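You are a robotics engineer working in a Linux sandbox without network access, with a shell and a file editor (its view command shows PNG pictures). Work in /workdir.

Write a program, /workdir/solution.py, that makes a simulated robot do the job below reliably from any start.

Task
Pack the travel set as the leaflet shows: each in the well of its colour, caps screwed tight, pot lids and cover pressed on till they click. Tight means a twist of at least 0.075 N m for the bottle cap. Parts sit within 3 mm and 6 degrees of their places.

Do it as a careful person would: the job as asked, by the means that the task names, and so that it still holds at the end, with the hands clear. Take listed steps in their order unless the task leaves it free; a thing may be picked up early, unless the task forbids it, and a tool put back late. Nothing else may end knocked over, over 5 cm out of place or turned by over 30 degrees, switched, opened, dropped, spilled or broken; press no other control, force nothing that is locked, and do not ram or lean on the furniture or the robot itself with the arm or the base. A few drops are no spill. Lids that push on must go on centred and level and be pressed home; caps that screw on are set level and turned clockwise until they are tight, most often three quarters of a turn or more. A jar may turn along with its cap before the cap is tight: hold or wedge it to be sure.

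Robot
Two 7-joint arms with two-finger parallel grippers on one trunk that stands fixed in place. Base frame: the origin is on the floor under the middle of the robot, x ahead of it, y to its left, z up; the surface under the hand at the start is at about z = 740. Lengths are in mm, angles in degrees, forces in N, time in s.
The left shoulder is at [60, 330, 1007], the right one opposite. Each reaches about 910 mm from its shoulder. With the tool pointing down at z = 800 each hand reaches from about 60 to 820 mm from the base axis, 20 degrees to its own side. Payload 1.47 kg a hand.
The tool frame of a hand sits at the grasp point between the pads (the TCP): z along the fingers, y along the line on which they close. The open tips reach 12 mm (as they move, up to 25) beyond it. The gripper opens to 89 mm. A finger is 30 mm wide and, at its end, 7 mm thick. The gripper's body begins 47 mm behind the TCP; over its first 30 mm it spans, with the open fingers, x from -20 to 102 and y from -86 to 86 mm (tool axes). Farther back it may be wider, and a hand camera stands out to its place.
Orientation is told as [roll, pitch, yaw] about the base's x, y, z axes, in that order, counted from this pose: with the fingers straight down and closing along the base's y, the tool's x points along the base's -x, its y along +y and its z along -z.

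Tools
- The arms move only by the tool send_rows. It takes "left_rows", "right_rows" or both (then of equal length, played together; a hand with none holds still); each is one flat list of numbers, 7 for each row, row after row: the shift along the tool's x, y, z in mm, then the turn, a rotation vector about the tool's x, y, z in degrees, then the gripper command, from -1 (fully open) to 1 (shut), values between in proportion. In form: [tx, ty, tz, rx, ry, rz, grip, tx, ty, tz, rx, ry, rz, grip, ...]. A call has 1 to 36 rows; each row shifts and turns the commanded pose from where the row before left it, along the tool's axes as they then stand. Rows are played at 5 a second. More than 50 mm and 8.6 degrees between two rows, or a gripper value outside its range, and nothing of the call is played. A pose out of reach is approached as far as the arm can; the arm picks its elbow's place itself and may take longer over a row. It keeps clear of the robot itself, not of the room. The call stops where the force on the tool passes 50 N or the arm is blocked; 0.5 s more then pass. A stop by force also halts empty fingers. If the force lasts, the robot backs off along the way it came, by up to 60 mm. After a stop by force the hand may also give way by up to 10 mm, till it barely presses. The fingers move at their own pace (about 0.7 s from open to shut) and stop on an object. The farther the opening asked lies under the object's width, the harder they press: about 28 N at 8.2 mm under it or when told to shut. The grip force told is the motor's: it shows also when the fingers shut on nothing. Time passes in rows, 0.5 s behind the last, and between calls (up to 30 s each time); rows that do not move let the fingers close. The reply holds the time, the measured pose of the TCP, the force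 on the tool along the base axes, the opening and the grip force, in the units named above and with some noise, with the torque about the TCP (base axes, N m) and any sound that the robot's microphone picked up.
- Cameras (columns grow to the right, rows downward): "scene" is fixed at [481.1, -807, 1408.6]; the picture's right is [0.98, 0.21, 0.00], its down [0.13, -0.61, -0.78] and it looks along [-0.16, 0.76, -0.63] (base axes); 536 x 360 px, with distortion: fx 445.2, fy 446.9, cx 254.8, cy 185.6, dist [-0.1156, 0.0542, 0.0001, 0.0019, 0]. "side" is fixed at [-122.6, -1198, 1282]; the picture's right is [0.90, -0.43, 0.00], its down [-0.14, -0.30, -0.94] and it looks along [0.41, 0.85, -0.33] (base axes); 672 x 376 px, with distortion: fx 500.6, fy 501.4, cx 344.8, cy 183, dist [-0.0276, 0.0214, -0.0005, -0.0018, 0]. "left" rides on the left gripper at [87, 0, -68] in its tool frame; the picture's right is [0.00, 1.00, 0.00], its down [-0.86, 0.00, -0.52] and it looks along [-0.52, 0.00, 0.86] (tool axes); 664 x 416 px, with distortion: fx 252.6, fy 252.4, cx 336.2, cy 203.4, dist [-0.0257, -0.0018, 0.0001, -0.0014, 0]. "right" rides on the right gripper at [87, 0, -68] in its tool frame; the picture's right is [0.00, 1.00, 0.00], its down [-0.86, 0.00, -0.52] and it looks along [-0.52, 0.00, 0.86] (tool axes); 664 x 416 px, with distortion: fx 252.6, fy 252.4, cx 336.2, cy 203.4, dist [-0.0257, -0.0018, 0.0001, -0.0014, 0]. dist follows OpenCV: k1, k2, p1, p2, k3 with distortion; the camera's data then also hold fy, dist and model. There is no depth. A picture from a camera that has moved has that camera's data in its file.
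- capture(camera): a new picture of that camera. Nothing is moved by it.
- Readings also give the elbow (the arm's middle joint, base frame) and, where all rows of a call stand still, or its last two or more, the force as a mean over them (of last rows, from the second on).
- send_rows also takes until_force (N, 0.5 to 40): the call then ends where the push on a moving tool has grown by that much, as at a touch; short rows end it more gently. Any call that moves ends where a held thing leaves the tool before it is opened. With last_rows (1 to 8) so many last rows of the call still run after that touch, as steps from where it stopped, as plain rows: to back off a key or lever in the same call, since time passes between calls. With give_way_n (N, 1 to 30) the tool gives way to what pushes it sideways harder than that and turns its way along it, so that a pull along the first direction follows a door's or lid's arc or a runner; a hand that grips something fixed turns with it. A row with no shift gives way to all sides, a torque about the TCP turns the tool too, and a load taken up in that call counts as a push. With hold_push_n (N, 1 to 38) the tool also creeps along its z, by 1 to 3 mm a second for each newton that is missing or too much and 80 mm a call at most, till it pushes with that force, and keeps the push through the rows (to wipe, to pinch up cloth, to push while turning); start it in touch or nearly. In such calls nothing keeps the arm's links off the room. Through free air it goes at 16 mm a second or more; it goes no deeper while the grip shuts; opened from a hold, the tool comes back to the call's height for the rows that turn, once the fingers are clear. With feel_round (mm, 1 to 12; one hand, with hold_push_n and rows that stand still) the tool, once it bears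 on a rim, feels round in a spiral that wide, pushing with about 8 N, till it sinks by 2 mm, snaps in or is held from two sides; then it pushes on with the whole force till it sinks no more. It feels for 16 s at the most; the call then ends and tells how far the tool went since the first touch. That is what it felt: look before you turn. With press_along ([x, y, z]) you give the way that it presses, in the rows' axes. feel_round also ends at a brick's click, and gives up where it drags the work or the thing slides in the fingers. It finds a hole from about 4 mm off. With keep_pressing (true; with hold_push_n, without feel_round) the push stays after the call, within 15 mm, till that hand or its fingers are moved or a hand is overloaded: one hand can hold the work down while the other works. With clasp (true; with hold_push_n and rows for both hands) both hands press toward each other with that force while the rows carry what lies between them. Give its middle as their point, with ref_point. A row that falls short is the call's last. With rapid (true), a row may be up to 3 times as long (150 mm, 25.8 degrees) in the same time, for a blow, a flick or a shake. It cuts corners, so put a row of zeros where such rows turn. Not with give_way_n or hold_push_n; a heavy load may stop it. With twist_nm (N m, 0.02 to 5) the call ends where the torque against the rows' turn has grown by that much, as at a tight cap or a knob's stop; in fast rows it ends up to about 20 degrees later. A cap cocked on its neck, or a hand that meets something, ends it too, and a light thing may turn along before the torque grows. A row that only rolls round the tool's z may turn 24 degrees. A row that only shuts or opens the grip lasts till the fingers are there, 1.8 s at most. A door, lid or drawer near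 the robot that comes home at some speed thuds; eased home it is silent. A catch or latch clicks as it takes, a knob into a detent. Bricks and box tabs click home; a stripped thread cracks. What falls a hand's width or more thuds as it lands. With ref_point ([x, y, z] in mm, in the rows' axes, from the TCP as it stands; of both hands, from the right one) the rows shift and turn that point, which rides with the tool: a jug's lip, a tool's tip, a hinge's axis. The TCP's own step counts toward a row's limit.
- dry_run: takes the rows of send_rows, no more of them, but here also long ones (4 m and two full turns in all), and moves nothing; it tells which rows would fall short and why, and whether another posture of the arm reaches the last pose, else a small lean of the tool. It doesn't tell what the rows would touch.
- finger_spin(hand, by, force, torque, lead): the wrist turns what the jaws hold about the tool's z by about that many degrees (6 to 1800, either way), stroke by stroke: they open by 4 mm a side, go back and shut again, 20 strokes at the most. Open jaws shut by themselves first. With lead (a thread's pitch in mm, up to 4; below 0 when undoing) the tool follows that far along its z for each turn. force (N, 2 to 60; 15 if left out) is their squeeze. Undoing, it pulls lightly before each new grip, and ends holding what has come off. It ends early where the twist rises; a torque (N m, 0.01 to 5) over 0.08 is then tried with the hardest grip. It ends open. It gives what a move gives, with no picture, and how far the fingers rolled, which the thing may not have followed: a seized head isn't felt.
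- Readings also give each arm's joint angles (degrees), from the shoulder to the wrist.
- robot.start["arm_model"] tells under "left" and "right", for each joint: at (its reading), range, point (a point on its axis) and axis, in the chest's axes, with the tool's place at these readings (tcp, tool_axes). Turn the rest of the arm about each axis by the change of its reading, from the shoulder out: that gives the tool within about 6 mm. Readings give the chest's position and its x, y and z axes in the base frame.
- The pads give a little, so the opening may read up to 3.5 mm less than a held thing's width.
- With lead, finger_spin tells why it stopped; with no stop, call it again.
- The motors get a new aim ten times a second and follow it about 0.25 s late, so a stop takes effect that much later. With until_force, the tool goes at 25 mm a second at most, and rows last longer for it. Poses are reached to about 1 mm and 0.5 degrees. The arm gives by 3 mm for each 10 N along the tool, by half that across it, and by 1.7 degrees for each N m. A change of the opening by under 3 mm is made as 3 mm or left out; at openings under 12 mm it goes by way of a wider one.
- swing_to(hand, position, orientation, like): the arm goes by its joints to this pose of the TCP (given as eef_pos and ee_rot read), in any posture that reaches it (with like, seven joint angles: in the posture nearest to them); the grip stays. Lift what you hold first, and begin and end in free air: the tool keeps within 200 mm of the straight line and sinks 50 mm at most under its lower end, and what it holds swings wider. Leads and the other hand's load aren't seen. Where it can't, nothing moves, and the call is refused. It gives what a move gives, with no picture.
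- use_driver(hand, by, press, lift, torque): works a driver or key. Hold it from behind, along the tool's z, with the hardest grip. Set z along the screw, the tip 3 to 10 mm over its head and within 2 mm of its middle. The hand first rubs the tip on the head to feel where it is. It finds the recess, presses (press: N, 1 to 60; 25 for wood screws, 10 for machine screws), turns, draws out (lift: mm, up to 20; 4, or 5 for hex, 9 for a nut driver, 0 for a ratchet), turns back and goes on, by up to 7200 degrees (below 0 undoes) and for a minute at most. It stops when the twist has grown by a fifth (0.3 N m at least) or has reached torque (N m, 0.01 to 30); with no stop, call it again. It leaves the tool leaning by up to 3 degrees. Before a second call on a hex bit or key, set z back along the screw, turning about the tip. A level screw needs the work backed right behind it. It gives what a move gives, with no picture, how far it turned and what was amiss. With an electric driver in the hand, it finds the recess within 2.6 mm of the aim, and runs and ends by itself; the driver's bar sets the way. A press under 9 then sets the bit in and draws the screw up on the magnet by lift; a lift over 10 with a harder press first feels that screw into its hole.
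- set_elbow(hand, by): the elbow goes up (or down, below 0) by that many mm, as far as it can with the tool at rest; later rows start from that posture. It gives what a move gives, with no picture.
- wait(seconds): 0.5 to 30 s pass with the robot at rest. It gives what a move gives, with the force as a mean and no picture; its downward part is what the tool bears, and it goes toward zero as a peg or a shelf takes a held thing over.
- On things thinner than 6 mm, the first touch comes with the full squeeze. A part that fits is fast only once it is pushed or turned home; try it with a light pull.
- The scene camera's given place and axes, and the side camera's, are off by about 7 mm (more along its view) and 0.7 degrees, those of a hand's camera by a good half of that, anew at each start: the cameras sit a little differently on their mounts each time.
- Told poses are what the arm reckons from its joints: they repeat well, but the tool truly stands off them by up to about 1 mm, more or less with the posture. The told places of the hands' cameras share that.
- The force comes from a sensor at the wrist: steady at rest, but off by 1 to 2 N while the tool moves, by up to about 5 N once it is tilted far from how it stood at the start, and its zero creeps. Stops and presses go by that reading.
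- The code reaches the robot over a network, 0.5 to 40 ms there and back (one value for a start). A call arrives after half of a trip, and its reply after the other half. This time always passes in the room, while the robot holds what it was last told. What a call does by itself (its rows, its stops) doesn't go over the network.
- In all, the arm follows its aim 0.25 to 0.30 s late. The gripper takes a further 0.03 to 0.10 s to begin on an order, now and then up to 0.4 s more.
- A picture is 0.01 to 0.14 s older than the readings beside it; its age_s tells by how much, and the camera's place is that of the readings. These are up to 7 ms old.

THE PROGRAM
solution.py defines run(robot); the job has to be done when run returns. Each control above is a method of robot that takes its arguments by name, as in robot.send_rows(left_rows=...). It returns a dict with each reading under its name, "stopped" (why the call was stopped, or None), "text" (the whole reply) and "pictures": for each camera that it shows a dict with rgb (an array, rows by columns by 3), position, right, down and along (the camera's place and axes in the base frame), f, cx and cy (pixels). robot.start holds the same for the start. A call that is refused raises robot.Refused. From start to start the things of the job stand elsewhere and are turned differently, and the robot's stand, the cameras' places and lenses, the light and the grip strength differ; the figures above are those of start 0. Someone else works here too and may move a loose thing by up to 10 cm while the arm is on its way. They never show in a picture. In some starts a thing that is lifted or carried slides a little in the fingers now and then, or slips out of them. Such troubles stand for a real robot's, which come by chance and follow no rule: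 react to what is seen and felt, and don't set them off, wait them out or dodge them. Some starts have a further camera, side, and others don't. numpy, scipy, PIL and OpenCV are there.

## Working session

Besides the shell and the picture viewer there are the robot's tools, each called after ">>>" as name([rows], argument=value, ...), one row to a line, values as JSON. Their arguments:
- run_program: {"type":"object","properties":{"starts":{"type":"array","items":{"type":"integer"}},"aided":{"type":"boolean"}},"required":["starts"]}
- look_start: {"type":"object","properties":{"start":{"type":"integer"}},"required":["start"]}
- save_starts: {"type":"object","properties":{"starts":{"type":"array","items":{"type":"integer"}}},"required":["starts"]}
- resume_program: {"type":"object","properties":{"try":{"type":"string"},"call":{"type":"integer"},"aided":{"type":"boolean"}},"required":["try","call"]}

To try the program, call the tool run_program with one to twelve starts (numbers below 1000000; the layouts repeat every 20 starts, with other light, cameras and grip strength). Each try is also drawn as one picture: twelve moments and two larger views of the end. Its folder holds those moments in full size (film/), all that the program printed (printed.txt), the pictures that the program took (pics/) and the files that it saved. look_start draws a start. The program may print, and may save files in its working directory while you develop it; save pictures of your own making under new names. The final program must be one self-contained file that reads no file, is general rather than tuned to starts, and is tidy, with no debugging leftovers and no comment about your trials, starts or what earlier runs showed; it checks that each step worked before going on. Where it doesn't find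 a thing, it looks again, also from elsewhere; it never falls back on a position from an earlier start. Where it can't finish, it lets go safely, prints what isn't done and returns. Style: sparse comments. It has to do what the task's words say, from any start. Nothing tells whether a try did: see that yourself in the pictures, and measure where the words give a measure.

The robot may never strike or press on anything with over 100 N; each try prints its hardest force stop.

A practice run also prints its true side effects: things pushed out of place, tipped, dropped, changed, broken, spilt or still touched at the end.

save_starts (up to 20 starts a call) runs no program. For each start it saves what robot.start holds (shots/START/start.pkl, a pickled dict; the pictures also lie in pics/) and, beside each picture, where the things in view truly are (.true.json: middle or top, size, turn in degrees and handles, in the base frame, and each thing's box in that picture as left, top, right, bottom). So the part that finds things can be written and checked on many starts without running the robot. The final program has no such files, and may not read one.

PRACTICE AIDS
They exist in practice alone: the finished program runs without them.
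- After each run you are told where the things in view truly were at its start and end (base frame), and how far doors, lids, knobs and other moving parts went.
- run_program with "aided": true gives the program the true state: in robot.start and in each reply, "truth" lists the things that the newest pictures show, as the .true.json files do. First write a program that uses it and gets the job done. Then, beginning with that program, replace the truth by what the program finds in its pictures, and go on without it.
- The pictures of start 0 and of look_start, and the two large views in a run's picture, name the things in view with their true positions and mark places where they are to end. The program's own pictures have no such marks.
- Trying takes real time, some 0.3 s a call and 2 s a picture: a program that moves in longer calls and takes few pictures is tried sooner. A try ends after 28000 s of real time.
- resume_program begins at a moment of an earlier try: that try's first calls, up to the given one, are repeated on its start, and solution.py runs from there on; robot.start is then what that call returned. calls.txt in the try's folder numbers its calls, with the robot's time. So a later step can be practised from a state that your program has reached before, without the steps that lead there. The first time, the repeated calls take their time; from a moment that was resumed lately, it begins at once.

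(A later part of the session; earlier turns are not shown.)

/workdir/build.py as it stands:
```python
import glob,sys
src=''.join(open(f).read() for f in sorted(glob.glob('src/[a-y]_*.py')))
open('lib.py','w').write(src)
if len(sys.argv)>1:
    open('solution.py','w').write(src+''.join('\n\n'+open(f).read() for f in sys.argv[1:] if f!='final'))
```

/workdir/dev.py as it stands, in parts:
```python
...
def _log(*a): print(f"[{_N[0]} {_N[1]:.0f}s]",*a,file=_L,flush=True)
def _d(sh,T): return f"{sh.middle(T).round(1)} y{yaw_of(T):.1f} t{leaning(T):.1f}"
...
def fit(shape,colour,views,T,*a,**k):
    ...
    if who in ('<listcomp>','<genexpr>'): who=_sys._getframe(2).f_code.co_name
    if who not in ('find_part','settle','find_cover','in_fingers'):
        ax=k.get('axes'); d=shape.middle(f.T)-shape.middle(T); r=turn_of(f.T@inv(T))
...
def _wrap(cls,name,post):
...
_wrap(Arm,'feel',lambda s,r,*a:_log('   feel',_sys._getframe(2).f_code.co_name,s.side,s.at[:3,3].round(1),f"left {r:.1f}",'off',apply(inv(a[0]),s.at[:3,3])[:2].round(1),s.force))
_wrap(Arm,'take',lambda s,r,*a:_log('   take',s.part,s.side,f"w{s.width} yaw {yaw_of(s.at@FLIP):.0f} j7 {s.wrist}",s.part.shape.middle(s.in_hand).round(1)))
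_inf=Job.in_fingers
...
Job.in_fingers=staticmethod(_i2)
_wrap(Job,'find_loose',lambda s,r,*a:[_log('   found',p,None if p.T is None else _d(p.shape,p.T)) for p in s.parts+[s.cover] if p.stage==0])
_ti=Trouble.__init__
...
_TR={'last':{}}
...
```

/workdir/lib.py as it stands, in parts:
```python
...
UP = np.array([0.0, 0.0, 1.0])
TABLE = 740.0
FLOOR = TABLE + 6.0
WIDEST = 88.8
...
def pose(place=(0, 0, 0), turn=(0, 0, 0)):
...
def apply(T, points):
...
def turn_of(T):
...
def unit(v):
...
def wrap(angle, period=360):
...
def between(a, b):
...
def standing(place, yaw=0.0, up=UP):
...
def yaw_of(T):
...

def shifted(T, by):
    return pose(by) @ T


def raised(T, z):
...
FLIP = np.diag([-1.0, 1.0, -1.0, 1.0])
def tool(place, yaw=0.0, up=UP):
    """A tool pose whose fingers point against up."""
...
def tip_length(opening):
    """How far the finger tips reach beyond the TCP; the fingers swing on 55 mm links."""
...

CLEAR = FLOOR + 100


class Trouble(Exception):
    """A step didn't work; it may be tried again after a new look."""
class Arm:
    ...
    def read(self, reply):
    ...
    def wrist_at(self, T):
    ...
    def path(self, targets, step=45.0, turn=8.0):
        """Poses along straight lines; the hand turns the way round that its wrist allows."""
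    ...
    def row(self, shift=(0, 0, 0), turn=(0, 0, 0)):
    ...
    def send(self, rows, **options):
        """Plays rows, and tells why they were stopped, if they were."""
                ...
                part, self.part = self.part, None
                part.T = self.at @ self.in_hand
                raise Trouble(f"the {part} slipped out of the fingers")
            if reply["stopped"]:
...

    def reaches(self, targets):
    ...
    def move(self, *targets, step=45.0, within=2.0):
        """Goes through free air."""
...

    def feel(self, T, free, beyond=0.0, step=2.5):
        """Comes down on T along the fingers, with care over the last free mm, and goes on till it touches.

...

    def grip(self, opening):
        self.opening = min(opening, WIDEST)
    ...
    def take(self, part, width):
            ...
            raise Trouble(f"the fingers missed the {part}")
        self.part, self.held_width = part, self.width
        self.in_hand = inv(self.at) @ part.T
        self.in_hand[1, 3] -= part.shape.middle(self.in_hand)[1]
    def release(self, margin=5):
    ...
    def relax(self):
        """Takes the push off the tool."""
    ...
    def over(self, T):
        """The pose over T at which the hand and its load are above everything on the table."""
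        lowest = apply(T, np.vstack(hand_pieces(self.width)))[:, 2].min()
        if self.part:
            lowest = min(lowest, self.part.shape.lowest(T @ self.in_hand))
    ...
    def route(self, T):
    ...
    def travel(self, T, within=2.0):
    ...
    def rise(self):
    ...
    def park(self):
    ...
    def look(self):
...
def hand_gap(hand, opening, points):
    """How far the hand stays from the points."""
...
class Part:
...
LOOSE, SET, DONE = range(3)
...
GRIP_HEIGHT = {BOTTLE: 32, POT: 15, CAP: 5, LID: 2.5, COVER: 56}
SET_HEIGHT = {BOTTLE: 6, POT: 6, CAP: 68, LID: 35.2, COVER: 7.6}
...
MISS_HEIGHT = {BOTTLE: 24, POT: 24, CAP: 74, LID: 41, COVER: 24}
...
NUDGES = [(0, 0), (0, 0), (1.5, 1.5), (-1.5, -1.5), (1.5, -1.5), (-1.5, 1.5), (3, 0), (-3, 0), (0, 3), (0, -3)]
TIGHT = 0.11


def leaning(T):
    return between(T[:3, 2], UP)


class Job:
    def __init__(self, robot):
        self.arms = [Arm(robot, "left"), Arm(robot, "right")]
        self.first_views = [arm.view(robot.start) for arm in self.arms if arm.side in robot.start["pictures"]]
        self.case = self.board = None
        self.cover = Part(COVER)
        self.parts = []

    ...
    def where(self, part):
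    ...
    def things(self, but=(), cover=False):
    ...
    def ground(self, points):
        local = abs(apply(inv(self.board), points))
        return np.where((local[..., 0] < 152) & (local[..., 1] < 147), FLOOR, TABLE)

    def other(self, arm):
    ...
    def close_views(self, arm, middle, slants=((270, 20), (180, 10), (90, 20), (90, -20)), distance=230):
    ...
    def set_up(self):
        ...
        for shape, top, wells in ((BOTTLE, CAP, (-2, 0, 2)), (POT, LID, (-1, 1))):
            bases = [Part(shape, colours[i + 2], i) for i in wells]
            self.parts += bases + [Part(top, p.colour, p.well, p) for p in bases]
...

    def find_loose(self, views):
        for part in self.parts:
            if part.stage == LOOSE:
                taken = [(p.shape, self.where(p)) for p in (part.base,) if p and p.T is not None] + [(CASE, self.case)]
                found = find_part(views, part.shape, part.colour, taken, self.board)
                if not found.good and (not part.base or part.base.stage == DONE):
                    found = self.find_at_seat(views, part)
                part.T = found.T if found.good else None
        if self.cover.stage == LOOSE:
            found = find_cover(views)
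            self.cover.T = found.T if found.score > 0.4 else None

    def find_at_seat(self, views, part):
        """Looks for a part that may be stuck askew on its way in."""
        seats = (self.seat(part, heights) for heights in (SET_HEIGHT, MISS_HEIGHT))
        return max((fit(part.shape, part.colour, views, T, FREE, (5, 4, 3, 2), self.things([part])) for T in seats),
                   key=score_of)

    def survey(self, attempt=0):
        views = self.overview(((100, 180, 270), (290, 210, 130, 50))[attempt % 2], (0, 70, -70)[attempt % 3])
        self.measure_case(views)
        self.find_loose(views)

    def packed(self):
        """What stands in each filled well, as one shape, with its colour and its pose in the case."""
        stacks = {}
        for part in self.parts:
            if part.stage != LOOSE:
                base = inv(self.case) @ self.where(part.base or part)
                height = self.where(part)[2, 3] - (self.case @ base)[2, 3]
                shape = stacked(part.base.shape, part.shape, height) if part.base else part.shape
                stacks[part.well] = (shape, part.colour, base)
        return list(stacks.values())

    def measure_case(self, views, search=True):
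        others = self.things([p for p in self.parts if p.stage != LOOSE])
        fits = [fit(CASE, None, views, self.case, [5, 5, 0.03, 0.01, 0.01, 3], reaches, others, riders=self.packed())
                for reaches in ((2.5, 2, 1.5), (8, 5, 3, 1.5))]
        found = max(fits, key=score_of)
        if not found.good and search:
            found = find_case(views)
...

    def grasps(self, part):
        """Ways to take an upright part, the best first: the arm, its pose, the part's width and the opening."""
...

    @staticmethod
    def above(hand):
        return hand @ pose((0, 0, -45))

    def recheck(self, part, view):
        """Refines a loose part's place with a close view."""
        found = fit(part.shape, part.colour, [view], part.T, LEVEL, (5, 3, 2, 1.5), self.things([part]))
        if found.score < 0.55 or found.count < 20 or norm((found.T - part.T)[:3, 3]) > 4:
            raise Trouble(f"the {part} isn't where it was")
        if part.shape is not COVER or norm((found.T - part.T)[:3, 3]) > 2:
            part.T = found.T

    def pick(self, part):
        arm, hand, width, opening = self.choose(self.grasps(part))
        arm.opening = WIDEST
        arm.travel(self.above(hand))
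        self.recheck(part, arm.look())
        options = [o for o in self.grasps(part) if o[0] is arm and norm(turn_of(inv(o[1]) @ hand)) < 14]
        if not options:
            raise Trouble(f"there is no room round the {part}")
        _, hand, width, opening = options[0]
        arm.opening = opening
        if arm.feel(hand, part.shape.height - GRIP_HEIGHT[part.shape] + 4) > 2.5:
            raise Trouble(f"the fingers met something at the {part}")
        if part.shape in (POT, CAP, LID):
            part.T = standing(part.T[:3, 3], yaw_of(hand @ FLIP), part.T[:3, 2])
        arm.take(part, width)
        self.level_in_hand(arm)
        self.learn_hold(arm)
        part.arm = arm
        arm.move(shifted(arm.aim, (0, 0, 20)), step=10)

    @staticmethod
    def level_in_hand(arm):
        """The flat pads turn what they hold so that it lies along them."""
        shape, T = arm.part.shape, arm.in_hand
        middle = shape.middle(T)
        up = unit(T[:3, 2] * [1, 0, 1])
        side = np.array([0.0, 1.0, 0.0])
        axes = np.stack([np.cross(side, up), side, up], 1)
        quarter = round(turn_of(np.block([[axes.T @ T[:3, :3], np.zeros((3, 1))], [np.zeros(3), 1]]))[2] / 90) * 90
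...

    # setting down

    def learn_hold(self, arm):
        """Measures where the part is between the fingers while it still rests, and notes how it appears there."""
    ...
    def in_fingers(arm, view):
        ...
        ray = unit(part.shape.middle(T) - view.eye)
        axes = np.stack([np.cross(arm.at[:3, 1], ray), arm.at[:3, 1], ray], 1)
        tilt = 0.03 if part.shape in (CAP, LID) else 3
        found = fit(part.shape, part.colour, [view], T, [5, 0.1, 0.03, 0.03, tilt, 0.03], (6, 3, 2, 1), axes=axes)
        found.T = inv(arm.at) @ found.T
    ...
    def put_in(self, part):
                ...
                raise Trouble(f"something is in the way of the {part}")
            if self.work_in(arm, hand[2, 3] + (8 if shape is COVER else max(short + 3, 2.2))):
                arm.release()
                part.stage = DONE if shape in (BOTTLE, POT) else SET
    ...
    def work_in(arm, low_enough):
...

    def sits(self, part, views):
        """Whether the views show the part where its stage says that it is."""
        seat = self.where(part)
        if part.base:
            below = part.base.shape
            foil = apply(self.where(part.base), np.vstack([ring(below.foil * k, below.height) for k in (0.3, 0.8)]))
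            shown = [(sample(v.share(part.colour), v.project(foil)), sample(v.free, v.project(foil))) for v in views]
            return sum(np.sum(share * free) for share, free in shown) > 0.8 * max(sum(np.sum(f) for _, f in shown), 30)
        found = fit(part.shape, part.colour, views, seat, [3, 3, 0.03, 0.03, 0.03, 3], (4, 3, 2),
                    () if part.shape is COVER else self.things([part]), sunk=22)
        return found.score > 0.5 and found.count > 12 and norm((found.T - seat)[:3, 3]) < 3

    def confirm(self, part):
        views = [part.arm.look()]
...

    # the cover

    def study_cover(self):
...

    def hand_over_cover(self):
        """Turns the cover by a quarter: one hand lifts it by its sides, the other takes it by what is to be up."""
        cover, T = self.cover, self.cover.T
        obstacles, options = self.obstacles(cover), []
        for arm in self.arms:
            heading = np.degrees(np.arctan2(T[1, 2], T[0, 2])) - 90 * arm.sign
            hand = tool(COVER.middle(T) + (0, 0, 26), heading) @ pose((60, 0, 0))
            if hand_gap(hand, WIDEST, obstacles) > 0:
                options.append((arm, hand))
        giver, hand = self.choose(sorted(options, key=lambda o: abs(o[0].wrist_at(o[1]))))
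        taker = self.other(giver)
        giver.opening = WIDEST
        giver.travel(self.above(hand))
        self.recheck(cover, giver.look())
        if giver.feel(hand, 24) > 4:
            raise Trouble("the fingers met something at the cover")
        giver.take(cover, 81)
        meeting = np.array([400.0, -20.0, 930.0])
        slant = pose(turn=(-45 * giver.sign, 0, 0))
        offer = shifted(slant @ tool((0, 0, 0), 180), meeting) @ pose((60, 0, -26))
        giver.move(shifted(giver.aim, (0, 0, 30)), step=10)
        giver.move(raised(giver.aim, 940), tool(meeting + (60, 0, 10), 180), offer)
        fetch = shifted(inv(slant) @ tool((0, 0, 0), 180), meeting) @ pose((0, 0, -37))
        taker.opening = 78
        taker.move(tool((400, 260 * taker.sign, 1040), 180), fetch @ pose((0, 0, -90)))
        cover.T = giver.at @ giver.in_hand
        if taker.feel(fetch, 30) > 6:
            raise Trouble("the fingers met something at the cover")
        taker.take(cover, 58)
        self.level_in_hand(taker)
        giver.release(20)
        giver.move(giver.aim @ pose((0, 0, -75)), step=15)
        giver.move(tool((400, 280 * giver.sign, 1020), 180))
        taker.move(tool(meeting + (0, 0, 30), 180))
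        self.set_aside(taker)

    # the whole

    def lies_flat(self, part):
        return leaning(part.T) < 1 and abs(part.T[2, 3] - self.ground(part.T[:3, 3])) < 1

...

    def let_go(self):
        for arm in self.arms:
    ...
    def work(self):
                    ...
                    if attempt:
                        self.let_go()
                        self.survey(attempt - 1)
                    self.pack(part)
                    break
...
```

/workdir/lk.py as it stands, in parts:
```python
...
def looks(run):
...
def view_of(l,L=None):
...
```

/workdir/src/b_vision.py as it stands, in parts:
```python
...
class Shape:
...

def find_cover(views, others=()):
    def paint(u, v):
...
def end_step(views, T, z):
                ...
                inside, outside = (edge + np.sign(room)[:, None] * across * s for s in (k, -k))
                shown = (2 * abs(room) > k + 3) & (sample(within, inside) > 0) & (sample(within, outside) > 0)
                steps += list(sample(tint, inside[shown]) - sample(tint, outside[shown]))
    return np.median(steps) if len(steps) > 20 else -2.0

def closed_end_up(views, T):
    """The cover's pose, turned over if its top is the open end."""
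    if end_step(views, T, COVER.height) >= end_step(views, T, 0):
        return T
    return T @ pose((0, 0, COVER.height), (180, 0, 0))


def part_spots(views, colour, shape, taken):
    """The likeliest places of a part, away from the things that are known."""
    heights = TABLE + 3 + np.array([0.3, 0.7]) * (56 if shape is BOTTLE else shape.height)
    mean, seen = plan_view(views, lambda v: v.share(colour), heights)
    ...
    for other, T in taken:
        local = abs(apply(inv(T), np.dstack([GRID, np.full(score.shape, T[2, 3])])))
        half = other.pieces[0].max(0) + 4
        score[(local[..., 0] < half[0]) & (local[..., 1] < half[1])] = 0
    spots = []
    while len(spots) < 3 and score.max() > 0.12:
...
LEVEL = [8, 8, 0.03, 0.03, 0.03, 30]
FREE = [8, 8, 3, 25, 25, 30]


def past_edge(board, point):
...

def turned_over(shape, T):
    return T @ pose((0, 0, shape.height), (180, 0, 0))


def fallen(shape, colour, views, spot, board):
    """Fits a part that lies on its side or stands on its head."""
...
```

```bash
cd /workdir && python - <<'EOF'
def between_(f,a,b,new):
    s=open(f).read(); i=s.index(a); j=s.index(b,i) if b else len(s); open(f,'w').write(s[:i]+new+s[j:])
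def sub(f,a,b,n=1):
    s=open(f).read(); assert s.count(a)>=1,(f,a); open(f,'w').write(s.replace(a,b,n))
V='src/b_vision.py'
sub(V,'''def part_spots(views, colour, shape, taken):
    """The likeliest places of a part, away from the things that are known."""
    heights = TABLE + 3 + np''','''def part_spots(views, colour, shape, taken, ground=TABLE + 3):
    """The likeliest places of a part, away from the things that are known."""
    heights = ground + np''')
sub(V,'''        local = abs(apply(inv(T), np.dstack([GRID, np.full(score.shape, T[2, 3])])))
        half = other.pieces[0].max(0) + 4
        score[(local[..., 0] < half[0]) & (local[..., 1] < half[1])] = 0
''','''        cells = (apply(T, other.pieces[0])[:, 1::-1] - GRID[0, 0, ::-1]) / GRID_STEP
        footprint = cv2.fillConvexPoly(np.zeros(score.shape, np.uint8), cv2.convexHull(cells.round().astype(np.int32)), 1)
        score[cv2.dilate(footprint, None) > 0] = 0
''')
sub(V,'''    if end_step(views, T, COVER.height) >= end_step(views, T, 0):
        return T
    return T @ pose((0, 0, COVER.height), (180, 0, 0))''','''    return T if end_step(views, T, COVER.height) >= end_step(views, T, 0) else turned_over(COVER, T)''')
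sub(V,'''def find_cover(views''','''def turned_over(shape, T):
    return T @ pose((0, 0, shape.pieces[0][:, 2].max()), (180, 0, 0))


def find_cover(views''')
between_(V,'def turned_over(shape, T):\n    return T @ pose((0, 0, shape.height)',None,'''def coloured(views, colour, points):
    """The share of the points that show the colour, as far as they are in view."""
    shown = [sample(v.share(colour), v.project(points))[sample(v.free, v.project(points)) > 0] for v in views]
    return np.mean(np.concatenate(shown)) if sum(map(len, shown)) > 20 else np.nan


def disc(radius, z):
    return np.vstack([ring(r, z, 24) for r in np.linspace(radius / 5, radius, 5)])


def unevenness(shape, views, T):
    """How unevenly lit the top face is, in the views that face it: over HOLLOW, it is a cap's or lid's inside."""
    face = apply(T, disc(shape.width / 2 - 2.5, shape.height))
    spreads = []
    for view in views:
        uv = view.project(face)
        if unit(view.eye - face[0]) @ T[:3, 2] > 0.45 and sample(view.free, uv).all():
            low, middle, high = np.percentile(sample(view.layer("light"), uv), (10, 50, 90))
            spreads.append((high - low) / middle)
    return np.median(spreads) if spreads else HOLLOW


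def stands(shape, colour, views, T):
    if shape.foil:
        return coloured(views, colour, apply(T, disc(0.7 * shape.foil, shape.height))) < 0.4
    return unevenness(shape, views, T) < HOLLOW


def right_way_round(shape, colour, views, T):
    """Tells the two ends of a part apart: by its neck, or by its hollow."""
    def likeness(guess):
        if shape is BOTTLE:
            return coloured(views, colour, apply(guess, np.vstack([ring(5, 62), ring(5, 66)])))
        return -unevenness(shape, views, guess)

    return T if shape is POT else max((T, turned_over(shape, T)), key=likeness)


def fallen(shape, colour, views, spot, ground, others=()):
    """Fits a part that may rest on any side."""
    guesses = [lying(shape, (*spot, ground), heading) for heading in range(0, 360 if shape is POT else 180, 30)]
    upright = standing((*spot, ground))
    if shape is BOTTLE:
        guesses = [T @ pose((0, 0, 6)) for T in guesses]
        guesses += [shifted(T @ pose(turn=(0, 0, 90)), (0, 0, -4)) for T in guesses]
        guesses += [upright @ pose(turn=(0, 0, yaw)) for yaw in (45, 90, 135)]
    guesses += [upright] + [shifted(turned_over(POT, upright), (0, 0, 8))] * (shape is POT)
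    rough = sorted((fit(shape, colour, views, T, LEVEL, (9, 6, 3), others) for T in guesses), key=score_of)
    rough = [right_way_round(shape, colour, views, found.T) for found in rough[-3:]]
    level = max((fit(shape, colour, views, T, LEVEL, (4, 3, 2), others) for T in rough), key=score_of)
    free = max((fit(shape, colour, views, T, FREE, (7, 5, 3, 2), others) for T in rough), key=score_of)
    found = free if free.score > level.score + 0.06 and shape.lowest(free.T) > TABLE - 2 else level
    found.T = right_way_round(shape, colour, views, found.T)
    return found


def find_part(views, shape, colour, taken, board):
    best, spots = Fit(np.eye(4), 0.0, 0), part_spots(views, colour, shape, taken)
    for spot in spots:
        guesses = [standing((*spot, TABLE + 3), yaw) for yaw in ((0, 45, 90, 135) if shape is BOTTLE else (0,))]
        rough = max((fit(shape, colour, views, T, [8, 8, 2, 0.3, 0.3, 30], (7, 5, 3)) for T in guesses), key=score_of)
        best = max(best, settle(shape, colour, views, rough.T, board), key=score_of)
        if best.score > 0.75:
            break
    if best.good and stands(shape, colour, views, best.T):
        return best
    best.T = right_way_round(shape, colour, views, best.T)
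    best.score *= shape in (CAP, LID)
    for spot in spots:
        ground = FLOOR if past_edge(board, (*spot, FLOOR))[0] < 0 else TABLE
        best = max(best, fallen(shape, colour, views, spot, ground, taken), key=score_of)
    return best
''')
sub(V,'FREE = [8, 8, 3, 25, 25, 30]\n','FREE = [8, 8, 3, 25, 25, 30]\nHOLLOW = 0.18\n')
EOF
python build.py; sed -i 's/Pool(6)/Pool(2)/' v9.py; OMP_NUM_THREADS=1 python v9.py
```

```text
024_start7 6
   pink bottle e1.8 t85/90 s0.86 5s | pink cap e125.5 t180/90 s0.29 u0.18/0.78 1s
   blue bottle e19.8 t85/90 s0.41 5s | blue cap e1.0 t180/180 s1.00 u0.18/1.27 2s
   green bottle e1.5 t85/90 s0.73 4s | green cap e338.9 t90/90 s0.52 u0.18/0.18 1s
   yellow pot e0.9 t0/0 s0.97 1s | yellow lid e1.8 t170/169 s1.00 u0.18/0.31 1s
   purple pot e76.3 t171/0 s0.98 3s | purple lid e218.2 t170/0 s0.75 u0.18/0.65 1s
024_start7 8
   pink bottle e0.2 t90/90 s0.78 6s | pink cap e126.4 t180/90 s0.30 u0.18/0.83 1s
   blue bottle e31.0 t90/90 s0.28 6s | blue cap e1.3 t180/180 s1.00 u0.18/1.46 1s
   green bottle e0.5 t90/90 s0.72 6s | green cap e145.0 t0/90 s0.30 u0.04/0.18 1s
   yellow pot e0.8 t0/0 s0.97 1s | yellow lid e1.6 t170/169 s0.97 u0.18/0.33 1s
   purple pot e1.1 t0/0 s0.96 1s | purple lid e6.9 t113/0 s0.83 u0.18/0.35 1s
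024_start11 6
   pink bottle e1.4 t96/96 s0.95 6s | pink cap e1.3 t180/180 s1.00 u0.18/1.30 2s
   blue bottle e0.5 t0/0 s0.93 1s | blue cap e1.0 t0/0 s0.73 u0.08/0.18 0s
   green bottle e0.3 t0/0 s0.82 0s | green cap e1.1 t0/0 s0.98 u0.05/0.18 0s
   yellow pot e1.2 t0/0 s0.96 0s | yellow lid e0.3 t0/0 s1.00 u0.03/0.18 0s
   purple pot e1.3 t180/180 s0.98 6s | purple lid e316.1 t23/0 s0.51 u0.08/0.18 1s
024_start11 8
   pink bottle e1.0 t97/96 s0.86 10s | pink cap e1.4 t180/180 s1.00 u0.18/1.33 1s
   blue bottle e0.6 t0/0 s0.98 1s | blue cap e0.6 t0/0 s0.84 u0.06/0.18 0s
   green bottle e0.2 t0/0 s0.85 1s | green cap e0.9 t0/0 s0.99 u0.06/0.18 0s
   yellow pot e1.3 t0/0 s0.99 1s | yellow lid e0.6 t0/0 s0.95 u0.04/0.18 0s
   purple pot e0.7 t180/180 s1.00 7s | purple lid e197.6 t17/140 s0.90 u0.06/0.18 0s
024_start8 6
   pink bottle e0.1 t90/90 s0.86 7s | pink cap e0.7 t90/87 s0.97 u0.18/0.64 1s
   blue bottle e0.9 t0/0 s0.96 0s | blue cap e0.9 t0/0 s0.97 u0.07/0.18 0s
   green bottle e1.6 t90/90 s0.92 3s | green cap e133.1 t180/0 s0.35 u0.18/0.52 0s
   yellow pot e0.7 t0/0 s0.95 0s | yellow lid e0.8 t13/11 s0.95 u0.03/0.18 0s
   purple pot e0.5 t90/90 s0.96 4s | purple lid e4.5 t164/180 s0.93 u0.18/0.47 2s
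024_start8 8
   pink bottle e0.2 t90/90 s0.81 8s | pink cap e0.5 t90/87 s0.89 u0.18/0.45 1s
   blue bottle e0.6 t0/0 s0.97 0s | blue cap e1.0 t0/0 s0.95 u0.06/0.18 0s
   green bottle e1.5 t88/90 s0.90 5s | green cap e132.4 t180/0 s0.30 u0.18/0.49 1s
   yellow pot e0.8 t0/0 s0.89 1s | yellow lid e0.9 t14/11 s0.94 u0.03/0.18 0s
   purple pot e0.4 t90/90 s0.85 5s | purple lid e4.7 t165/180 s0.93 u0.18/0.50 1s
```

```bash
cd /workdir && sed -i 's/found = free if free.score > level.score + 0.06/found = free if free.score > level.score + 0.15/' src/b_vision.py && python build.py && cat > v10.py <<'EOF'
from lk import *
for run in sorted(glob.glob('runs/023_*'))+['runs/019_start5','runs/019_start17']:
    run=run[5:]; L=looks(run)
    for i,l in enumerate(L):
        T=l['parts'][-1][3] if l['parts'] else None
        if l['who'] in('pick','hand_over_cover') and all(p[4]==2 for p in l['parts'][:-1]) and l['call']<800:
            vs=[view_of(k) for k in L[i-4:i] if k['who']=='look_from']
            t=[t for k in L[i-4:i+1] for t in k['truth'] if 'cover' in t['name']][0]
            print(run,l['call'],len(vs),'tilt',t['tilt'],'top %.1f bottom %.1f'%(end_step(vs,T,81),end_step(vs,T,0)),'err',(COVER.middle(T)-t['centre']).round(1))
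EOF
python v10.py
```

```text
023_start11 502 4 tilt 0 top 2.3 bottom -2.0 err [-0.6 -0.1 -0.9]
023_start14 556 4 tilt 0 top 2.0 bottom -2.0 err [-0.4  0.1 -0.5]
023_start4 581 4 tilt 0 top 2.5 bottom -2.0 err [-0.3  0.5 -0.7]
023_start5 504 4 tilt 90 top -1.1 bottom -3.5 err [ 0.2 -0.3 -2. ]
023_start5 550 4 tilt 0 top 1.1 bottom -2.0 err [ 0.5  0.4 -0.9]
023_start6 521 4 tilt 0 top 3.0 bottom -2.0 err [ 1.9  0.8 -0.6]
023_start6 579 4 tilt 0 top 1.4 bottom -2.0 err [ 1.8  1.2 -0.5]
023_start7 468 4 tilt 0 top 2.5 bottom -2.0 err [ 0.7 -0.  -0.3]
023_start8 461 4 tilt 90 top -1.6 bottom -2.5 err [-0.3 -0.4 -1.3]
023_start8 506 4 tilt 0 top 1.5 bottom -2.0 err [-0.2 -0.3 -0. ]
019_start5 596 4 tilt 90 top -3.4 bottom -1.2 err [ 0.2 -0.2 -1.5]
019_start5 642 4 tilt 180 top -0.7 bottom -2.0 err [ 0.   0.4 -0.1]
019_start5 706 4 tilt 180 top -1.3 bottom -2.0 err [ 0.1 -0.3 -0.1]
019_start5 776 4 tilt 180 top -1.2 bottom -2.0 err [-0.  -0.1 -0. ]
019_start17 798 4 tilt 0 top 2.2 bottom -2.0 err [ 0.5  0.5 -0.8]
```

```bash
cd /workdir && cat > v11.py <<'EOF'
from lk import *
ims=[]
for run,c in (('023_start8',461),('023_start5',504)):
    L=looks(run); i=[k for k,l in enumerate(L) if l['call']==c][0]; T=L[i]['parts'][-1][3]
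    vs=[view_of(k) for k in L[i-4:i]]
    print([ (round(end_step([v],T,81),1),round(end_step([v],T,0),1)) for v in vs])
    if c==461:
      for v in vs:
        t=v.layer('tint'); im=cv2.applyColorMap(np.clip((cv2.blur(t,(3,3))+2)*18,0,255).astype(np.uint8),cv2.COLORMAP_JET)
        d=draw(v,[],gain=1.3)
        for z,col in((0,(0,0,255)),(81,(255,0,255))):
            q=v.project(apply(T,box((-115,115),(-29,29),(z,))))[[0,1,3,2]].round().astype(np.int32)
            cv2.polylines(d,[q],True,col,1)
        ims+=[d[:330,130:560],im[:330,130:560]]
mont(ims,cols=4,sc=0.85)
EOF
python v11.py
```

```text
[(np.float32(-2.6), np.float32(-1.8)), (np.float32(-3.1), np.float32(-1.7)), (np.float32(-1.7), np.float32(-2.3)), (np.float32(0.0), np.float32(-4.5))]
[(-2.0, np.float32(-3.2)), (np.float32(-1.4), np.float32(-3.8)), (-2.0, np.float32(-3.8)), (np.float32(-1.0), np.float32(-3.1))]
```

View /workdir/pics/a.png

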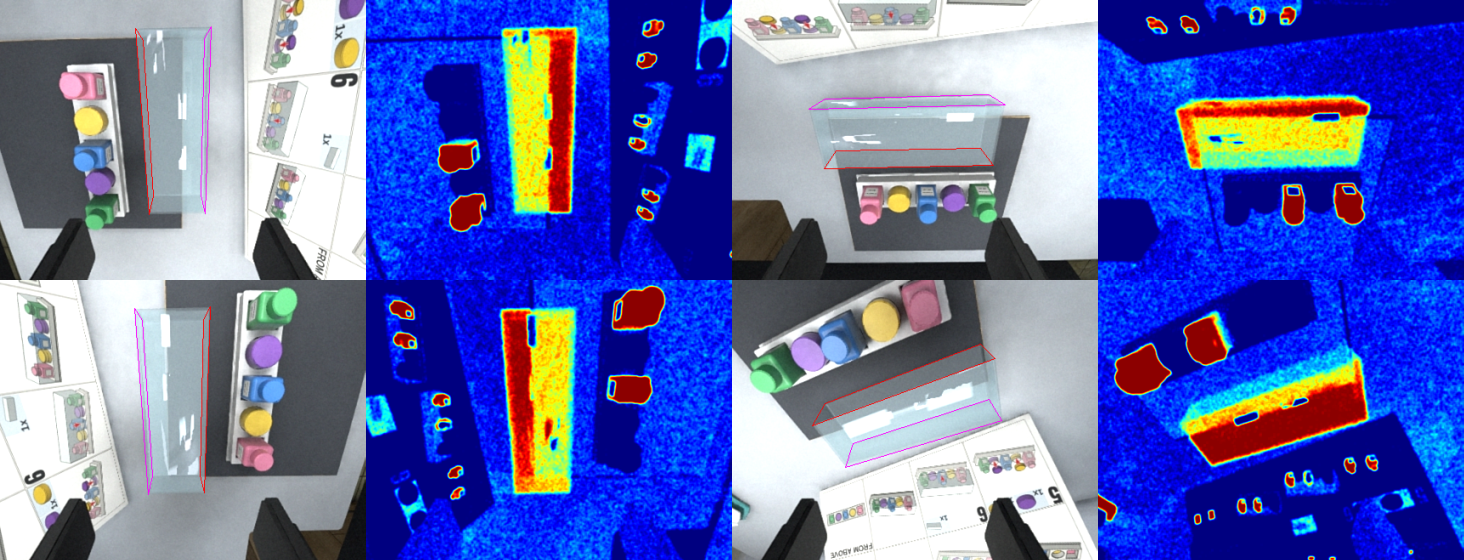

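```bash
cd /workdir && python - <<'EOF'
def between_(f,a,b,new):
    s=open(f).read(); i=s.index(a); j=s.index(b,i) if b else len(s); open(f,'w').write(s[:i]+new+s[j:])
def sub(f,a,b,n=1):
    s=open(f).read(); assert s.count(a)>=1,(f,a); open(f,'w').write(s.replace(a,b,n))
V,A,J='src/b_vision.py','src/c_arm.py','src/d_job.py'
sub(V,'(2 * abs(room) > k + 3) &','(abs(room) > 8) &')
sub(V,'    return np.median(steps) if len(steps) > 20 else -2.0','    return np.median(steps) if len(steps) > 20 else -2.0 * (leaning(T) > 45)')
sub('src/a_geo.py','def shifted(T, by):','''def leaning(T):
    return between(T[:3, 2], UP)


def frame_of(place, y, z):
    T = pose(place)
    T[:3, :3] = np.stack([np.cross(y, z), y, z], 1)
    return T


def shifted(T, by):''')
between_(A,'    def feel(self','    def grip(self','''    def feel(self, T, free, beyond=0.0, step=2.5, way=None):
        """Comes down on T along the fingers, slowly over the last free mm, and goes on till it touches.

        The joints have some play, so the aim is corrected on the way. Tells how much of the way was left.
        """
        way, bias = T[:3, 2] if way is None else way, np.zeros(3)
        for height in (free + 10, free + 6, free + 3, free):
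            rows = self.rows(self.path([shifted(T, bias - way * height)], 25))
            self.send(rows + [self.row()], **({"until_force": 7} if len(rows) > 1 else {}))
            off = (self.at - T)[:3, 3]
            aside = off - way * (off @ way)
            if norm(aside) > 4 or off @ way < -height - 4:
                raise Trouble(f"the {self.side} arm was stopped on its way")
            if norm(aside) > 0.3:
                bias -= 0.6 * aside
        self.send(self.rows(self.path([shifted(T, bias + way * beyond)], step)), until_force=3.5)
        return (T - self.at)[:3, 3] @ way

''')
sub(A,'''                part.T = self.at @ self.in_hand
                raise''','''                part.T = None
                raise''')
sub(A,'''        lowest = apply(T, np.vstack(hand_pieces(self.width)))[:, 2].min()
''','''        lowest = apply(T, np.vstack([*hand_pieces(self.width), BODY]))[:, 2].min()
''')
sub(A,'CLEAR = FLOOR + 100\n','''CLEAR = FLOOR + 100
BODY = np.vstack([box((-37, 105), (-55, 55), (-47,)), box((-62,), (-20, 20), (-72,))])
PITCHES = (-35, 55)  # how far a hand near the table may lean, with its camera down and up
''')
open(A,'a').write('''

def resting_pitch(in_hand):
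    """How the hand must lean to set down what it holds, and how many quarter turns from upright that then is."""
    up = in_hand[:3, 2]
    if abs(up[1]) > 0.7:
        return 0.0, 1
    for quarters in (0, 1, -1, 2):
        pitch = wrap(np.degrees(np.arctan2(up[0], -up[2])) + 90 * quarters)
        if PITCHES[0] - 8 < pitch < PITCHES[1] + 8:
            return np.clip(pitch, *PITCHES), abs(quarters)
''')
sub(J,'''def leaning(T):
    return between(T[:3, 2], UP)


''','')
sub(J,'''        local = abs(apply(inv(self.board), points))
        return np.where((local[..., 0] < 152) & (local[..., 1] < 147), FLOOR, TABLE)
''','''        def over(shape, T):
            return np.all(abs(apply(inv(T), points)[..., :2]) < shape.pieces[0].max(0)[:2] + 2, -1)

        return np.where(over(CASE, self.case), FLOOR + CASE.height, np.where(over(BOARD, self.board), FLOOR, TABLE))
''')
between_(J,'    def find_loose(self','    def survey(','''    def find_loose(self, views):
        loose = [part for part in self.parts if part.stage == LOOSE]
        for part in loose:
            if part.T is not None:
                found = fit(part.shape, part.colour, views, part.T, LEVEL, (4, 3, 2), self.things([part]))
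                part.T = found.T if found.score > 0.75 else None
        for part in loose:
            if part.T is None:
                self.search(part, views)
        if self.cover.stage == LOOSE:
            self.search(self.cover, views)

    def search(self, part, views):
        """Looks for a part on the table, then on the case."""
        shape, others = part.shape, self.things([part])
        if shape is COVER:
            found = find_cover(views)
            if found.score > 0.4:
                found.score, found.T = found.score + 0.2, closed_end_up(views, found.T)
        else:
            found = find_part(views, shape, part.colour, others + [(CASE, self.case)], self.board)
        if found.score < 0.8 and self.is_due(part):
            fits = [fit(shape, part.colour, views, self.seat(part, heights), sigmas, (5, 4, 3, 2),
                        others * (shape is not COVER), sunk=22 if heights is SET_HEIGHT and shape.foil else 0)
                    for heights, sigmas in ((SET_HEIGHT, SEATED), (SET_HEIGHT, FREE), (MISS_HEIGHT, FREE))]
            if fits[0].good and (shape is COVER or stands(shape, part.colour, views, fits[0].T)):
                part.stage = DONE if shape.foil else SET
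                if self.sits(part, views):
                    return
                part.stage = LOOSE
            if shape is not COVER:
                top = FLOOR + CASE.height
                fits += [fallen(shape, part.colour, views, spot, top, others)
                         for spot in part_spots(views, part.colour, shape, others, top)]
            found = max(found, *fits[1:], key=score_of)
        apart = all(norm(s.middle(T) - shape.middle(found.T)) > 12 for s, T in others)
        part.T = found.T if found.good and (apart or shape is COVER) else None

    def is_due(self, part):
        return part is next((p for p in self.parts + [self.cover] if p.stage != DONE), None)

''')
between_(J,'    def grasps(self, part):','    @staticmethod\n    def above','''    @staticmethod
    def top_grips(part):
        """Poses of the hand on an upright part, each with the width that it grips and a cost."""
        shape, T = part.shape, part.T
        for turn in range(0, 360, {BOTTLE: 90, COVER: 180}.get(shape, 15)):
            width = 30 if shape is BOTTLE and turn % 180 else shape.width
            grip = (-32 if shape is COVER else 0, 0, GRIP_HEIGHT[shape] + tip_length(width))
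            yield standing(T[:3, 3], yaw_of(T) + turn, T[:3, 2]) @ pose(grip) @ FLIP, width, 0

    def slanted_grips(self, part):
        """The same for a fallen part: a hand that leans one way can set it down leaning the other way."""
        shape, T = part.shape, part.T
        level = T[:3, 1] if shape is BOTTLE else unit(np.cross(T[:3, 2], UP) + T[:3, 1] / 1000)
        for turn in range(0, 360, 90 if shape is BOTTLE else 30):
            side = apply(pose(turn=T[:3, 2] * turn), level)
            width = 30 if shape is BOTTLE and turn % 180 else shape.width
            if abs(side[2]) < 0.3:
                for pitch in (PITCHES[0], -15, 0, 25, 40, PITCHES[1]):
                    frame = frame_of(shape.middle(T), side, unit(side * side[2] - UP)) @ pose(turn=(0, pitch, 0))
                    tip, hold = self.best_tip(part, frame, width)
                    hand = frame @ pose(tip - (0, 0, tip_length(width)))
                    if hold > 4 and apply(hand, BODY)[:, 2].min() > FLOOR + 2:
                        yield hand, width, 40 * resting_pitch(inv(hand) @ T)[1] + abs(pitch) / 10 - hold / 2

    def best_tip(self, part, frame, width):
        """Where the pads cover most of a part's side without meeting the ground, now or when it is set down."""
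        held = inv(frame) @ part.T
        body = part.shape.pieces[0]
        line = apply(held, box((0,), (0,), np.arange(0.5, body[:, 2].max())))
        down = pose(turn=(0, resting_pitch(held)[0], 0))[2, :3]
        tips = box(np.arange(-8, 9, 2), (0,), np.arange(-12, 11))
        corners = tips[:, None] + box((-15, 15), (-width / 2 - 12, width / 2 + 12), (0,))
        world = apply(frame, corners)
        clear = (world[..., 2] - self.ground(world)).min(1) > 1.5
        clear &= (corners @ down).max(1) < (apply(held, body) @ down).max() + 1.5
        under = line - tips[:, None]
        covered = np.sum((abs(under[..., 0]) < 14) & (under[..., 2] < -0.5) & (under[..., 2] > -32), 1)
        hold = (np.minimum(covered, 14) + covered / 20 - abs(tips[:, 0]) / 10) * clear
        return tips[np.argmax(hold)], hold.max()

    def grasps(self, part):
        """Ways to take a part, the best first: the arm, its pose, the part's width and the opening."""
        obstacles, options = self.obstacles(part), []
        for hand, width, extra in self.top_grips(part) if leaning(part.T) < FALLEN else self.slanted_grips(part):
            for margin in (7, 4):
                half = width / 2
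                tips = apply(hand, box((-15, 0, 15), (-half - margin - 7, -half, half, half + margin + 7),
                                       (tip_length(width),)))
                lift = max(np.max(self.ground(tips) + 1.5 - tips[:, 2]), 0)
                lifted = hand @ pose((0, 0, -lift))
                gap = hand_gap(lifted, width + 2 * margin, obstacles)
                for arm in self.arms:
                    wrist, far = abs(arm.wrist_at(hand)), norm(hand[:2, 3] - arm.shoulder)
                    cost = (extra + 2 * lift - min(gap, 8) - margin / 2 + wrist / 60 + max(wrist - 130, 0) / 3
                            + far / 100 + max(250 - far, 0) / 3)
                    if gap > 0.5 and wrist < 165 and lift < 0.6 * part.shape.height:
                        options.append((cost, arm, lifted, width, width + 2 * margin))
        return [option[1:] for option in sorted(options, key=lambda option: option[0])]

    def choose(self, options):
        """The first option whose arm can reach its pose."""
        refused = {arm: [] for arm in self.arms}
        for option in options:
            arm, hand = option[:2]
            if len(refused[arm]) < 12 and not any(alike(T, hand, 25) for T in refused[arm]):
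                self.other(arm).park()
                if arm.reaches(arm.route(self.above(hand)) + [hand]):
                    return option
                refused[arm].append(hand)
        raise Trouble("no hand can get there")

''')
sub(J,'class Job:','''def alike(A, B, degrees):
    return norm(turn_of(inv(A) @ B)) < degrees and norm((A - B)[:3, 3]) < 60


class Job:''')
between_(J,'    def pick(self, part):','    # setting down','''    def pick(self, part):
        arm, hand, width, opening = self.choose(self.grasps(part))
        upright = leaning(part.T) < FALLEN
        arm.opening = WIDEST
        arm.travel(self.above(hand))
        self.recheck(part, arm.look(), upright and part.shape is not COVER)
        options = [o for o in self.grasps(part) if o[0] is arm and alike(o[1], hand, 14)]
        if not options:
            raise Trouble(f"there is no room round the {part}")
        _, hand, width, arm.opening = options[0]
        if arm.feel(hand, part.shape.height - GRIP_HEIGHT[part.shape] + 4 if upright else 25) > 2.5:
            raise Trouble(f"the fingers met something at the {part}")
        arm.take(part, width)
        self.level_in_hand(arm)
        if upright:
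            self.learn_hold(arm)
        arm.move(shifted(arm.aim, (0, 0, 20)), step=10)

    @staticmethod
    def level_in_hand(arm):
        """The flat pads turn what they hold so that it lies along them."""
        shape, T = arm.part.shape, arm.in_hand
        frame = frame_of(shape.middle(T), (0, 1, 0), unit(T[:3, 2] * [1, 0, 1]))
        quarters = 0 if shape in (POT, CAP, LID) else round(yaw_of(inv(frame) @ T) / 90)
        arm.in_hand = frame @ pose((0, 0, -shape.height / 2), (0, 0, 90 * quarters))

''')
sub(A,"        self.part, self.held_width = part, self.width\n","        self.part, self.held_width, part.arm = part, self.width, self\n")
sub(J,'''    def recheck(self, part, view):
        """Refines a loose part's place with a close view."""''','''    def recheck(self, part, view, refine=False):
        """Makes sure in a close view that a loose part is still in its place."""''')
sub(J,"if part.shape is not COVER or norm((found.T - part.T)[:3, 3]) > 2:","if refine or norm((found.T - part.T)[:3, 3]) > 2.5:")
sub(J,"        axes = np.stack([np.cross(arm.at[:3, 1], ray), arm.at[:3, 1], ray], 1)\n        tilt = 0.03 if part.shape in (CAP, LID) else 3\n","        axes = frame_of((0, 0, 0), arm.at[:3, 1], ray)\n        tilt = 3 if part.shape is BOTTLE else 0.03\n")
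sub(J,'TIGHT = 0.11\n','TIGHT = 0.11\nFALLEN = 33\n')
sub(V,'FREE = [8, 8, 3, 25, 25, 30]\n','FREE = [8, 8, 3, 25, 25, 30]\nSEATED = [3, 3, 0.03, 0.03, 0.03, 3]\n')
between_(J,'    def sits(self','    def confirm','''    def sits(self, part, views):
        """Whether the views show the part where its stage says that it is."""
        seat = self.where(part)
        if part.base:
            below = part.base.shape
            return coloured(views, part.colour, apply(self.where(part.base), disc(0.8 * below.foil, below.height))) > 0.8
        others, sunk = ((), 0) if part.shape is COVER else (self.things([part]), 22)
        found = fit(part.shape, part.colour, views, seat, SEATED, (4, 3, 2), others, sunk=sunk)
        return found.score > 0.5 and found.count > 12 and norm((found.T - seat)[:3, 3]) < 3

''')
sub(J,'''            if self.work_in(arm, hand[2, 3] + (8 if shape is COVER else max(short + 3, 2.2))):
''','''            if self.work_in(arm, hand[2, 3] + (2.2 if part.base else 9)) or part.base and self.has_caught(arm):
''')
sub(J,'''    def sits(self''','''    def has_caught(self, arm):
        """Whether a cap or lid that seems too high is on all the same: then its base comes up with it."""
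        down = arm.aim
        arm.move(shifted(down, (0, 0, 10)), step=5)
        if self.sits(arm.part.base, [arm.look()]):
            return False
        arm.feel(down, 3, 1, 1.2)
        return True

    def sits(self''')
between_(J,'    # the cover\n','    def hand_over_cover','''    # standing things up

    def study(self, part):
        middle = part.shape.middle(part.T)
        arm = min(self.arms, key=lambda a: norm(middle[:2] - a.shoulder))
        arm.opening = WIDEST
        slants = ((270, 0), (180, -8), (180, 48), (90, 0), (20, -10))
        views = self.close_views(arm, middle, slants, 300 if part is self.cover else 220)
        self.measure_case(views, False)
        self.search(part, views)

    def free_spots(self, arm):
        """Poses in which the hand can set its load down on the board, well away from the other things."""
        part, obstacles = arm.part, self.obstacles(arm.part)
        nearest = cKDTree(obstacles[:, :2])
        pitch, quarters = resting_pitch(arm.in_hand)
        spots = apply(self.board, box(np.arange(-130, 131, 10), np.arange(-130, 131, 10), (6,)))
        lane = box(np.arange(-120, 121, 20), (-15, 15), (0,))
        options = []
        for turn in range(0, 360, 90):
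            level = tool((0, 0, 0), yaw_of(self.board) + turn)
            hand = level @ pose(turn=(0, pitch, 0))
            held = hand @ arm.in_hand
            hand = shifted(hand, (*-part.shape.middle(held)[:2], -part.shape.lowest(held)))
            skin = apply(hand @ arm.in_hand, part.shape.skin)[:, :2]
            feet = spots[:, None, :2] + skin[::len(skin) // 150 + 1]
            room = nearest.query(feet)[0].min(1)
            edge = (BOARD.pieces[0].max(0)[:2] - abs((feet - self.board[:2, 3]) @ self.board[:2, :2])).min((1, 2))
            cost = -np.minimum(room, 45) - 3 * np.minimum(edge, 10) + norm(spots[:, :2] - (370, self.board[1, 3]), axis=1) / 20
            if quarters:
                cost -= np.minimum(nearest.query(spots[:, None, :2] + apply(level, lane)[:, :2])[0].min(1), 45) / 2
            for i in np.flatnonzero((room > 10) & (edge > 0)):
                T = shifted(hand, spots[i])
                options.append((cost[i] + abs(arm.wrist_at(T)) / 30 + max(abs(arm.wrist_at(T)) - 130, 0), T))
        for _, T in sorted(options, key=lambda option: option[0])[:600]:
            if hand_gap(T, arm.width + 10, obstacles) > 4:
                yield arm, T

    def set_aside(self, arm):
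        """Sets what the hand holds down on a free spot, as near to upright as the hand can turn it."""
        part, hand = arm.part, self.choose(self.free_spots(arm))[1]
        arm.travel(hand)
        arm.feel(hand, 30, 10, 1.5, -UP)
        arm.relax()
        arm.release()
        arm.rise()
        if leaning(hand @ FLIP) < 30 and leaning(part.T) < FALLEN:
            part.T = standing((*part.T[:2, 3], FLOOR), yaw_of(part.T))
            found = fit(part.shape, part.colour, [arm.look()], part.T, LEVEL, (12, 8, 5, 3, 2), self.things([part]))
            if found.good:
                part.T = found.T
                return
        self.study(part)

''')
between_(J,'    def hand_over_cover','    def let_go','''    def hand_over_cover(self):
        """Turns the cover by a quarter: one hand lifts it by its sides, the other takes it by what is to be up."""
        cover, T = self.cover, self.cover.T
        on_side = leaning(T) < 135
        (width, depth), taken = ((81, 26), (58, 37)) if on_side else ((58, 37), (81, 26))
        obstacles, options = self.obstacles(cover), []
        for arm in self.arms:
            for toward in [T[:3, 2]] if on_side else [T[:3, 1], -T[:3, 1]]:
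                heading = np.degrees(np.arctan2(toward[1], toward[0])) - 90 * arm.sign
                hand = tool(COVER.middle(T) + (0, 0, depth), heading) @ pose((60, 0, 0))
                if hand_gap(hand, min(width + 14, WIDEST), obstacles) > 0:
                    options.append((arm, hand))
        giver, hand = self.choose(sorted(options, key=lambda o: abs(o[0].wrist_at(o[1]))))
        giver.opening = WIDEST
        giver.travel(self.above(hand))
        self.recheck(cover, giver.look())
        giver.opening = min(width + 14, WIDEST)
        if giver.feel(hand, 24) > 4:
            raise Trouble("the fingers met something at the cover")
        giver.take(cover, width)
        giver.move(shifted(giver.aim, (0, 0, 30)), step=10)
        taker, meeting = self.other(giver), np.array([400.0, -20.0, 930.0])
        slant = pose(turn=(-45 * giver.sign, 0, 0))
        offer = shifted(slant @ tool((0, 0, 0), 180), meeting) @ pose((60, 0, -depth))
        fetch = shifted(inv(slant) @ tool((0, 0, 0), 180), meeting) @ pose((0, 0, -taken[1]))
        giver.move(raised(giver.aim, 940), tool(meeting + (60, 0, 10), 180), offer)
        try:
            taker.opening = min(taken[0] + 20, WIDEST)
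            taker.move(tool((400, 260 * taker.sign, 1040), 180), fetch @ pose((0, 0, -90)))
            giver.send([giver.row()])
            cover.T = giver.at @ giver.in_hand
            if taker.feel(fetch, 30) > 6:
                raise Trouble("the fingers met something at the cover")
            taker.take(cover, taken[0])
        finally:
            done = giver if taker.part else taker
            done.release(20)
            done.move(done.aim @ pose((0, 0, -75)), step=15)
            done.move(tool((400, 280 * done.sign, 1020), 180))
            self.other(done).move(tool(meeting + (0, 0, 30), 180))
        if on_side:
            self.level_in_hand(taker)
        self.set_aside(taker)

    def stand_up(self, part):
        if part.T is not None and (part is self.cover or leaning(part.T) >= FALLEN):
            self.study(part)
        for _ in range(5):
            if part.stage != LOOSE:
                return
            if part.T is None:
                raise Trouble(f"the {part} wasn't found")
            flat = leaning(part.T) < 1 and abs(part.T[2, 3] - self.ground(part.T[:3, 3])) < 1
            if flat or leaning(part.T) < FALLEN and not part.base:
                return
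            if part is self.cover:
                self.hand_over_cover()
            else:
                self.pick(part)
                self.set_aside(part.arm)
        raise Trouble(f"the {part} couldn't be stood up")

    # the whole

    def pack(self, part):
        if part.stage == LOOSE:
            self.stand_up(part)
        if part.stage == LOOSE:
            self.pick(part)
            self.put_in(part)
            self.confirm(part)
        if part.stage == SET:
            (self.screw if part.shape is CAP else self.press)(part)
            self.confirm(part)

''')
sub(J,"        if leaning(hand @ FLIP) < 30 and leaning(part.T) < FALLEN:","        if leaning(hand @ FLIP) < 30 and leaning(part.T) < FALLEN and part is not self.cover:")
sub(J,'''                        self.let_go()
                        self.survey(attempt - 1)''','''                        self.let_go()
                        part.T = None
                        self.survey(attempt - 1)''')
sub(J,"        self.cover = Part(COVER)\n","        self.cover = Part(COVER, arm=self.arms[0])\n")
sub(J,"bases = [Part(shape, colours[i + 2], i) for i in wells]","bases = [Part(shape, colours[i + 2], i) for i in wells]")
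EOF
sed -i 's/self.cover = Part(COVER, arm=self.arms\[0\])/self.cover = Part(COVER)/' src/d_job.py
python - <<'EOF'
s=open('/workdir/dev.py').read()
s=s.replace("if who not in ('find_part','settle','find_cover','in_fingers'):","if who not in ('find_part','settle','find_cover','in_fingers','fallen','find_loose'):")
s=s.replace("_wrap(Job,'find_loose',lambda s,r,*a:[_log('   found',p,None if p.T is None else _d(p.shape,p.T)) for p in s.parts+[s.cover] if p.stage==0])",
"""def _near(p):
    tr=[t for t in _TR.get('now') or [] if t['name'].endswith(p.shape.name)]
    if p.T is None or not tr: return ''
    t=min(tr,key=lambda t:norm(p.shape.middle(p.T)-t['centre'])); return f"true {t['centre']} t{t['tilt']}"
_wrap(Job,'search',lambda s,r,p,*a:_log('   found',p,'stage',p.stage,None if p.T is None else _d(p.shape,p.T),_near(p)))""")
s=s.replace("yaw {yaw_of(s.at@FLIP):.0f} j7","yaw {yaw_of(s.at@FLIP):.0f} pitch {np.degrees(np.arcsin(s.at[2,0])):.0f} j7")
open('/workdir/dev.py','w').write(s)
EOF
cat > t12.py <<'EOF'
# drops every part once, at a random moment of its first carry
_rng=np.random.default_rng(5); _dropped=set(); _see=Job.see_case
def _see2(self,arm,hand_of):
    if arm.part and arm.part not in _dropped and arm.part.shape is not COVER:
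        if not _dropped: _rng.integers(0,9,int(self.board[0,3]+self.board[1,3])%50)
        _dropped.add(arm.part); self.other(arm).park()
        rows=arm.rows(arm.path(arm.route(hand_of())))
        k=int(_rng.integers(2,max(len(rows)//2+1,3)))
        for r in rows[k:]: r[6]=1-2*(arm.width+8)/WIDEST
        part,arm.part=arm.part,None; arm.send(rows[:k+2]); arm.grip(0); part.T=None
        raise Trouble(f"TEST DROP {part}")
    return _see(self,arm,hand_of)
Job.see_case=_see2
EOF
python build.py dev.py t12.py; python -c "import ast;ast.parse(open('solution.py').read())"; python -m pyflakes lib.py 2>&1 | head
```

```text
python3.13: No module named pyflakes
```

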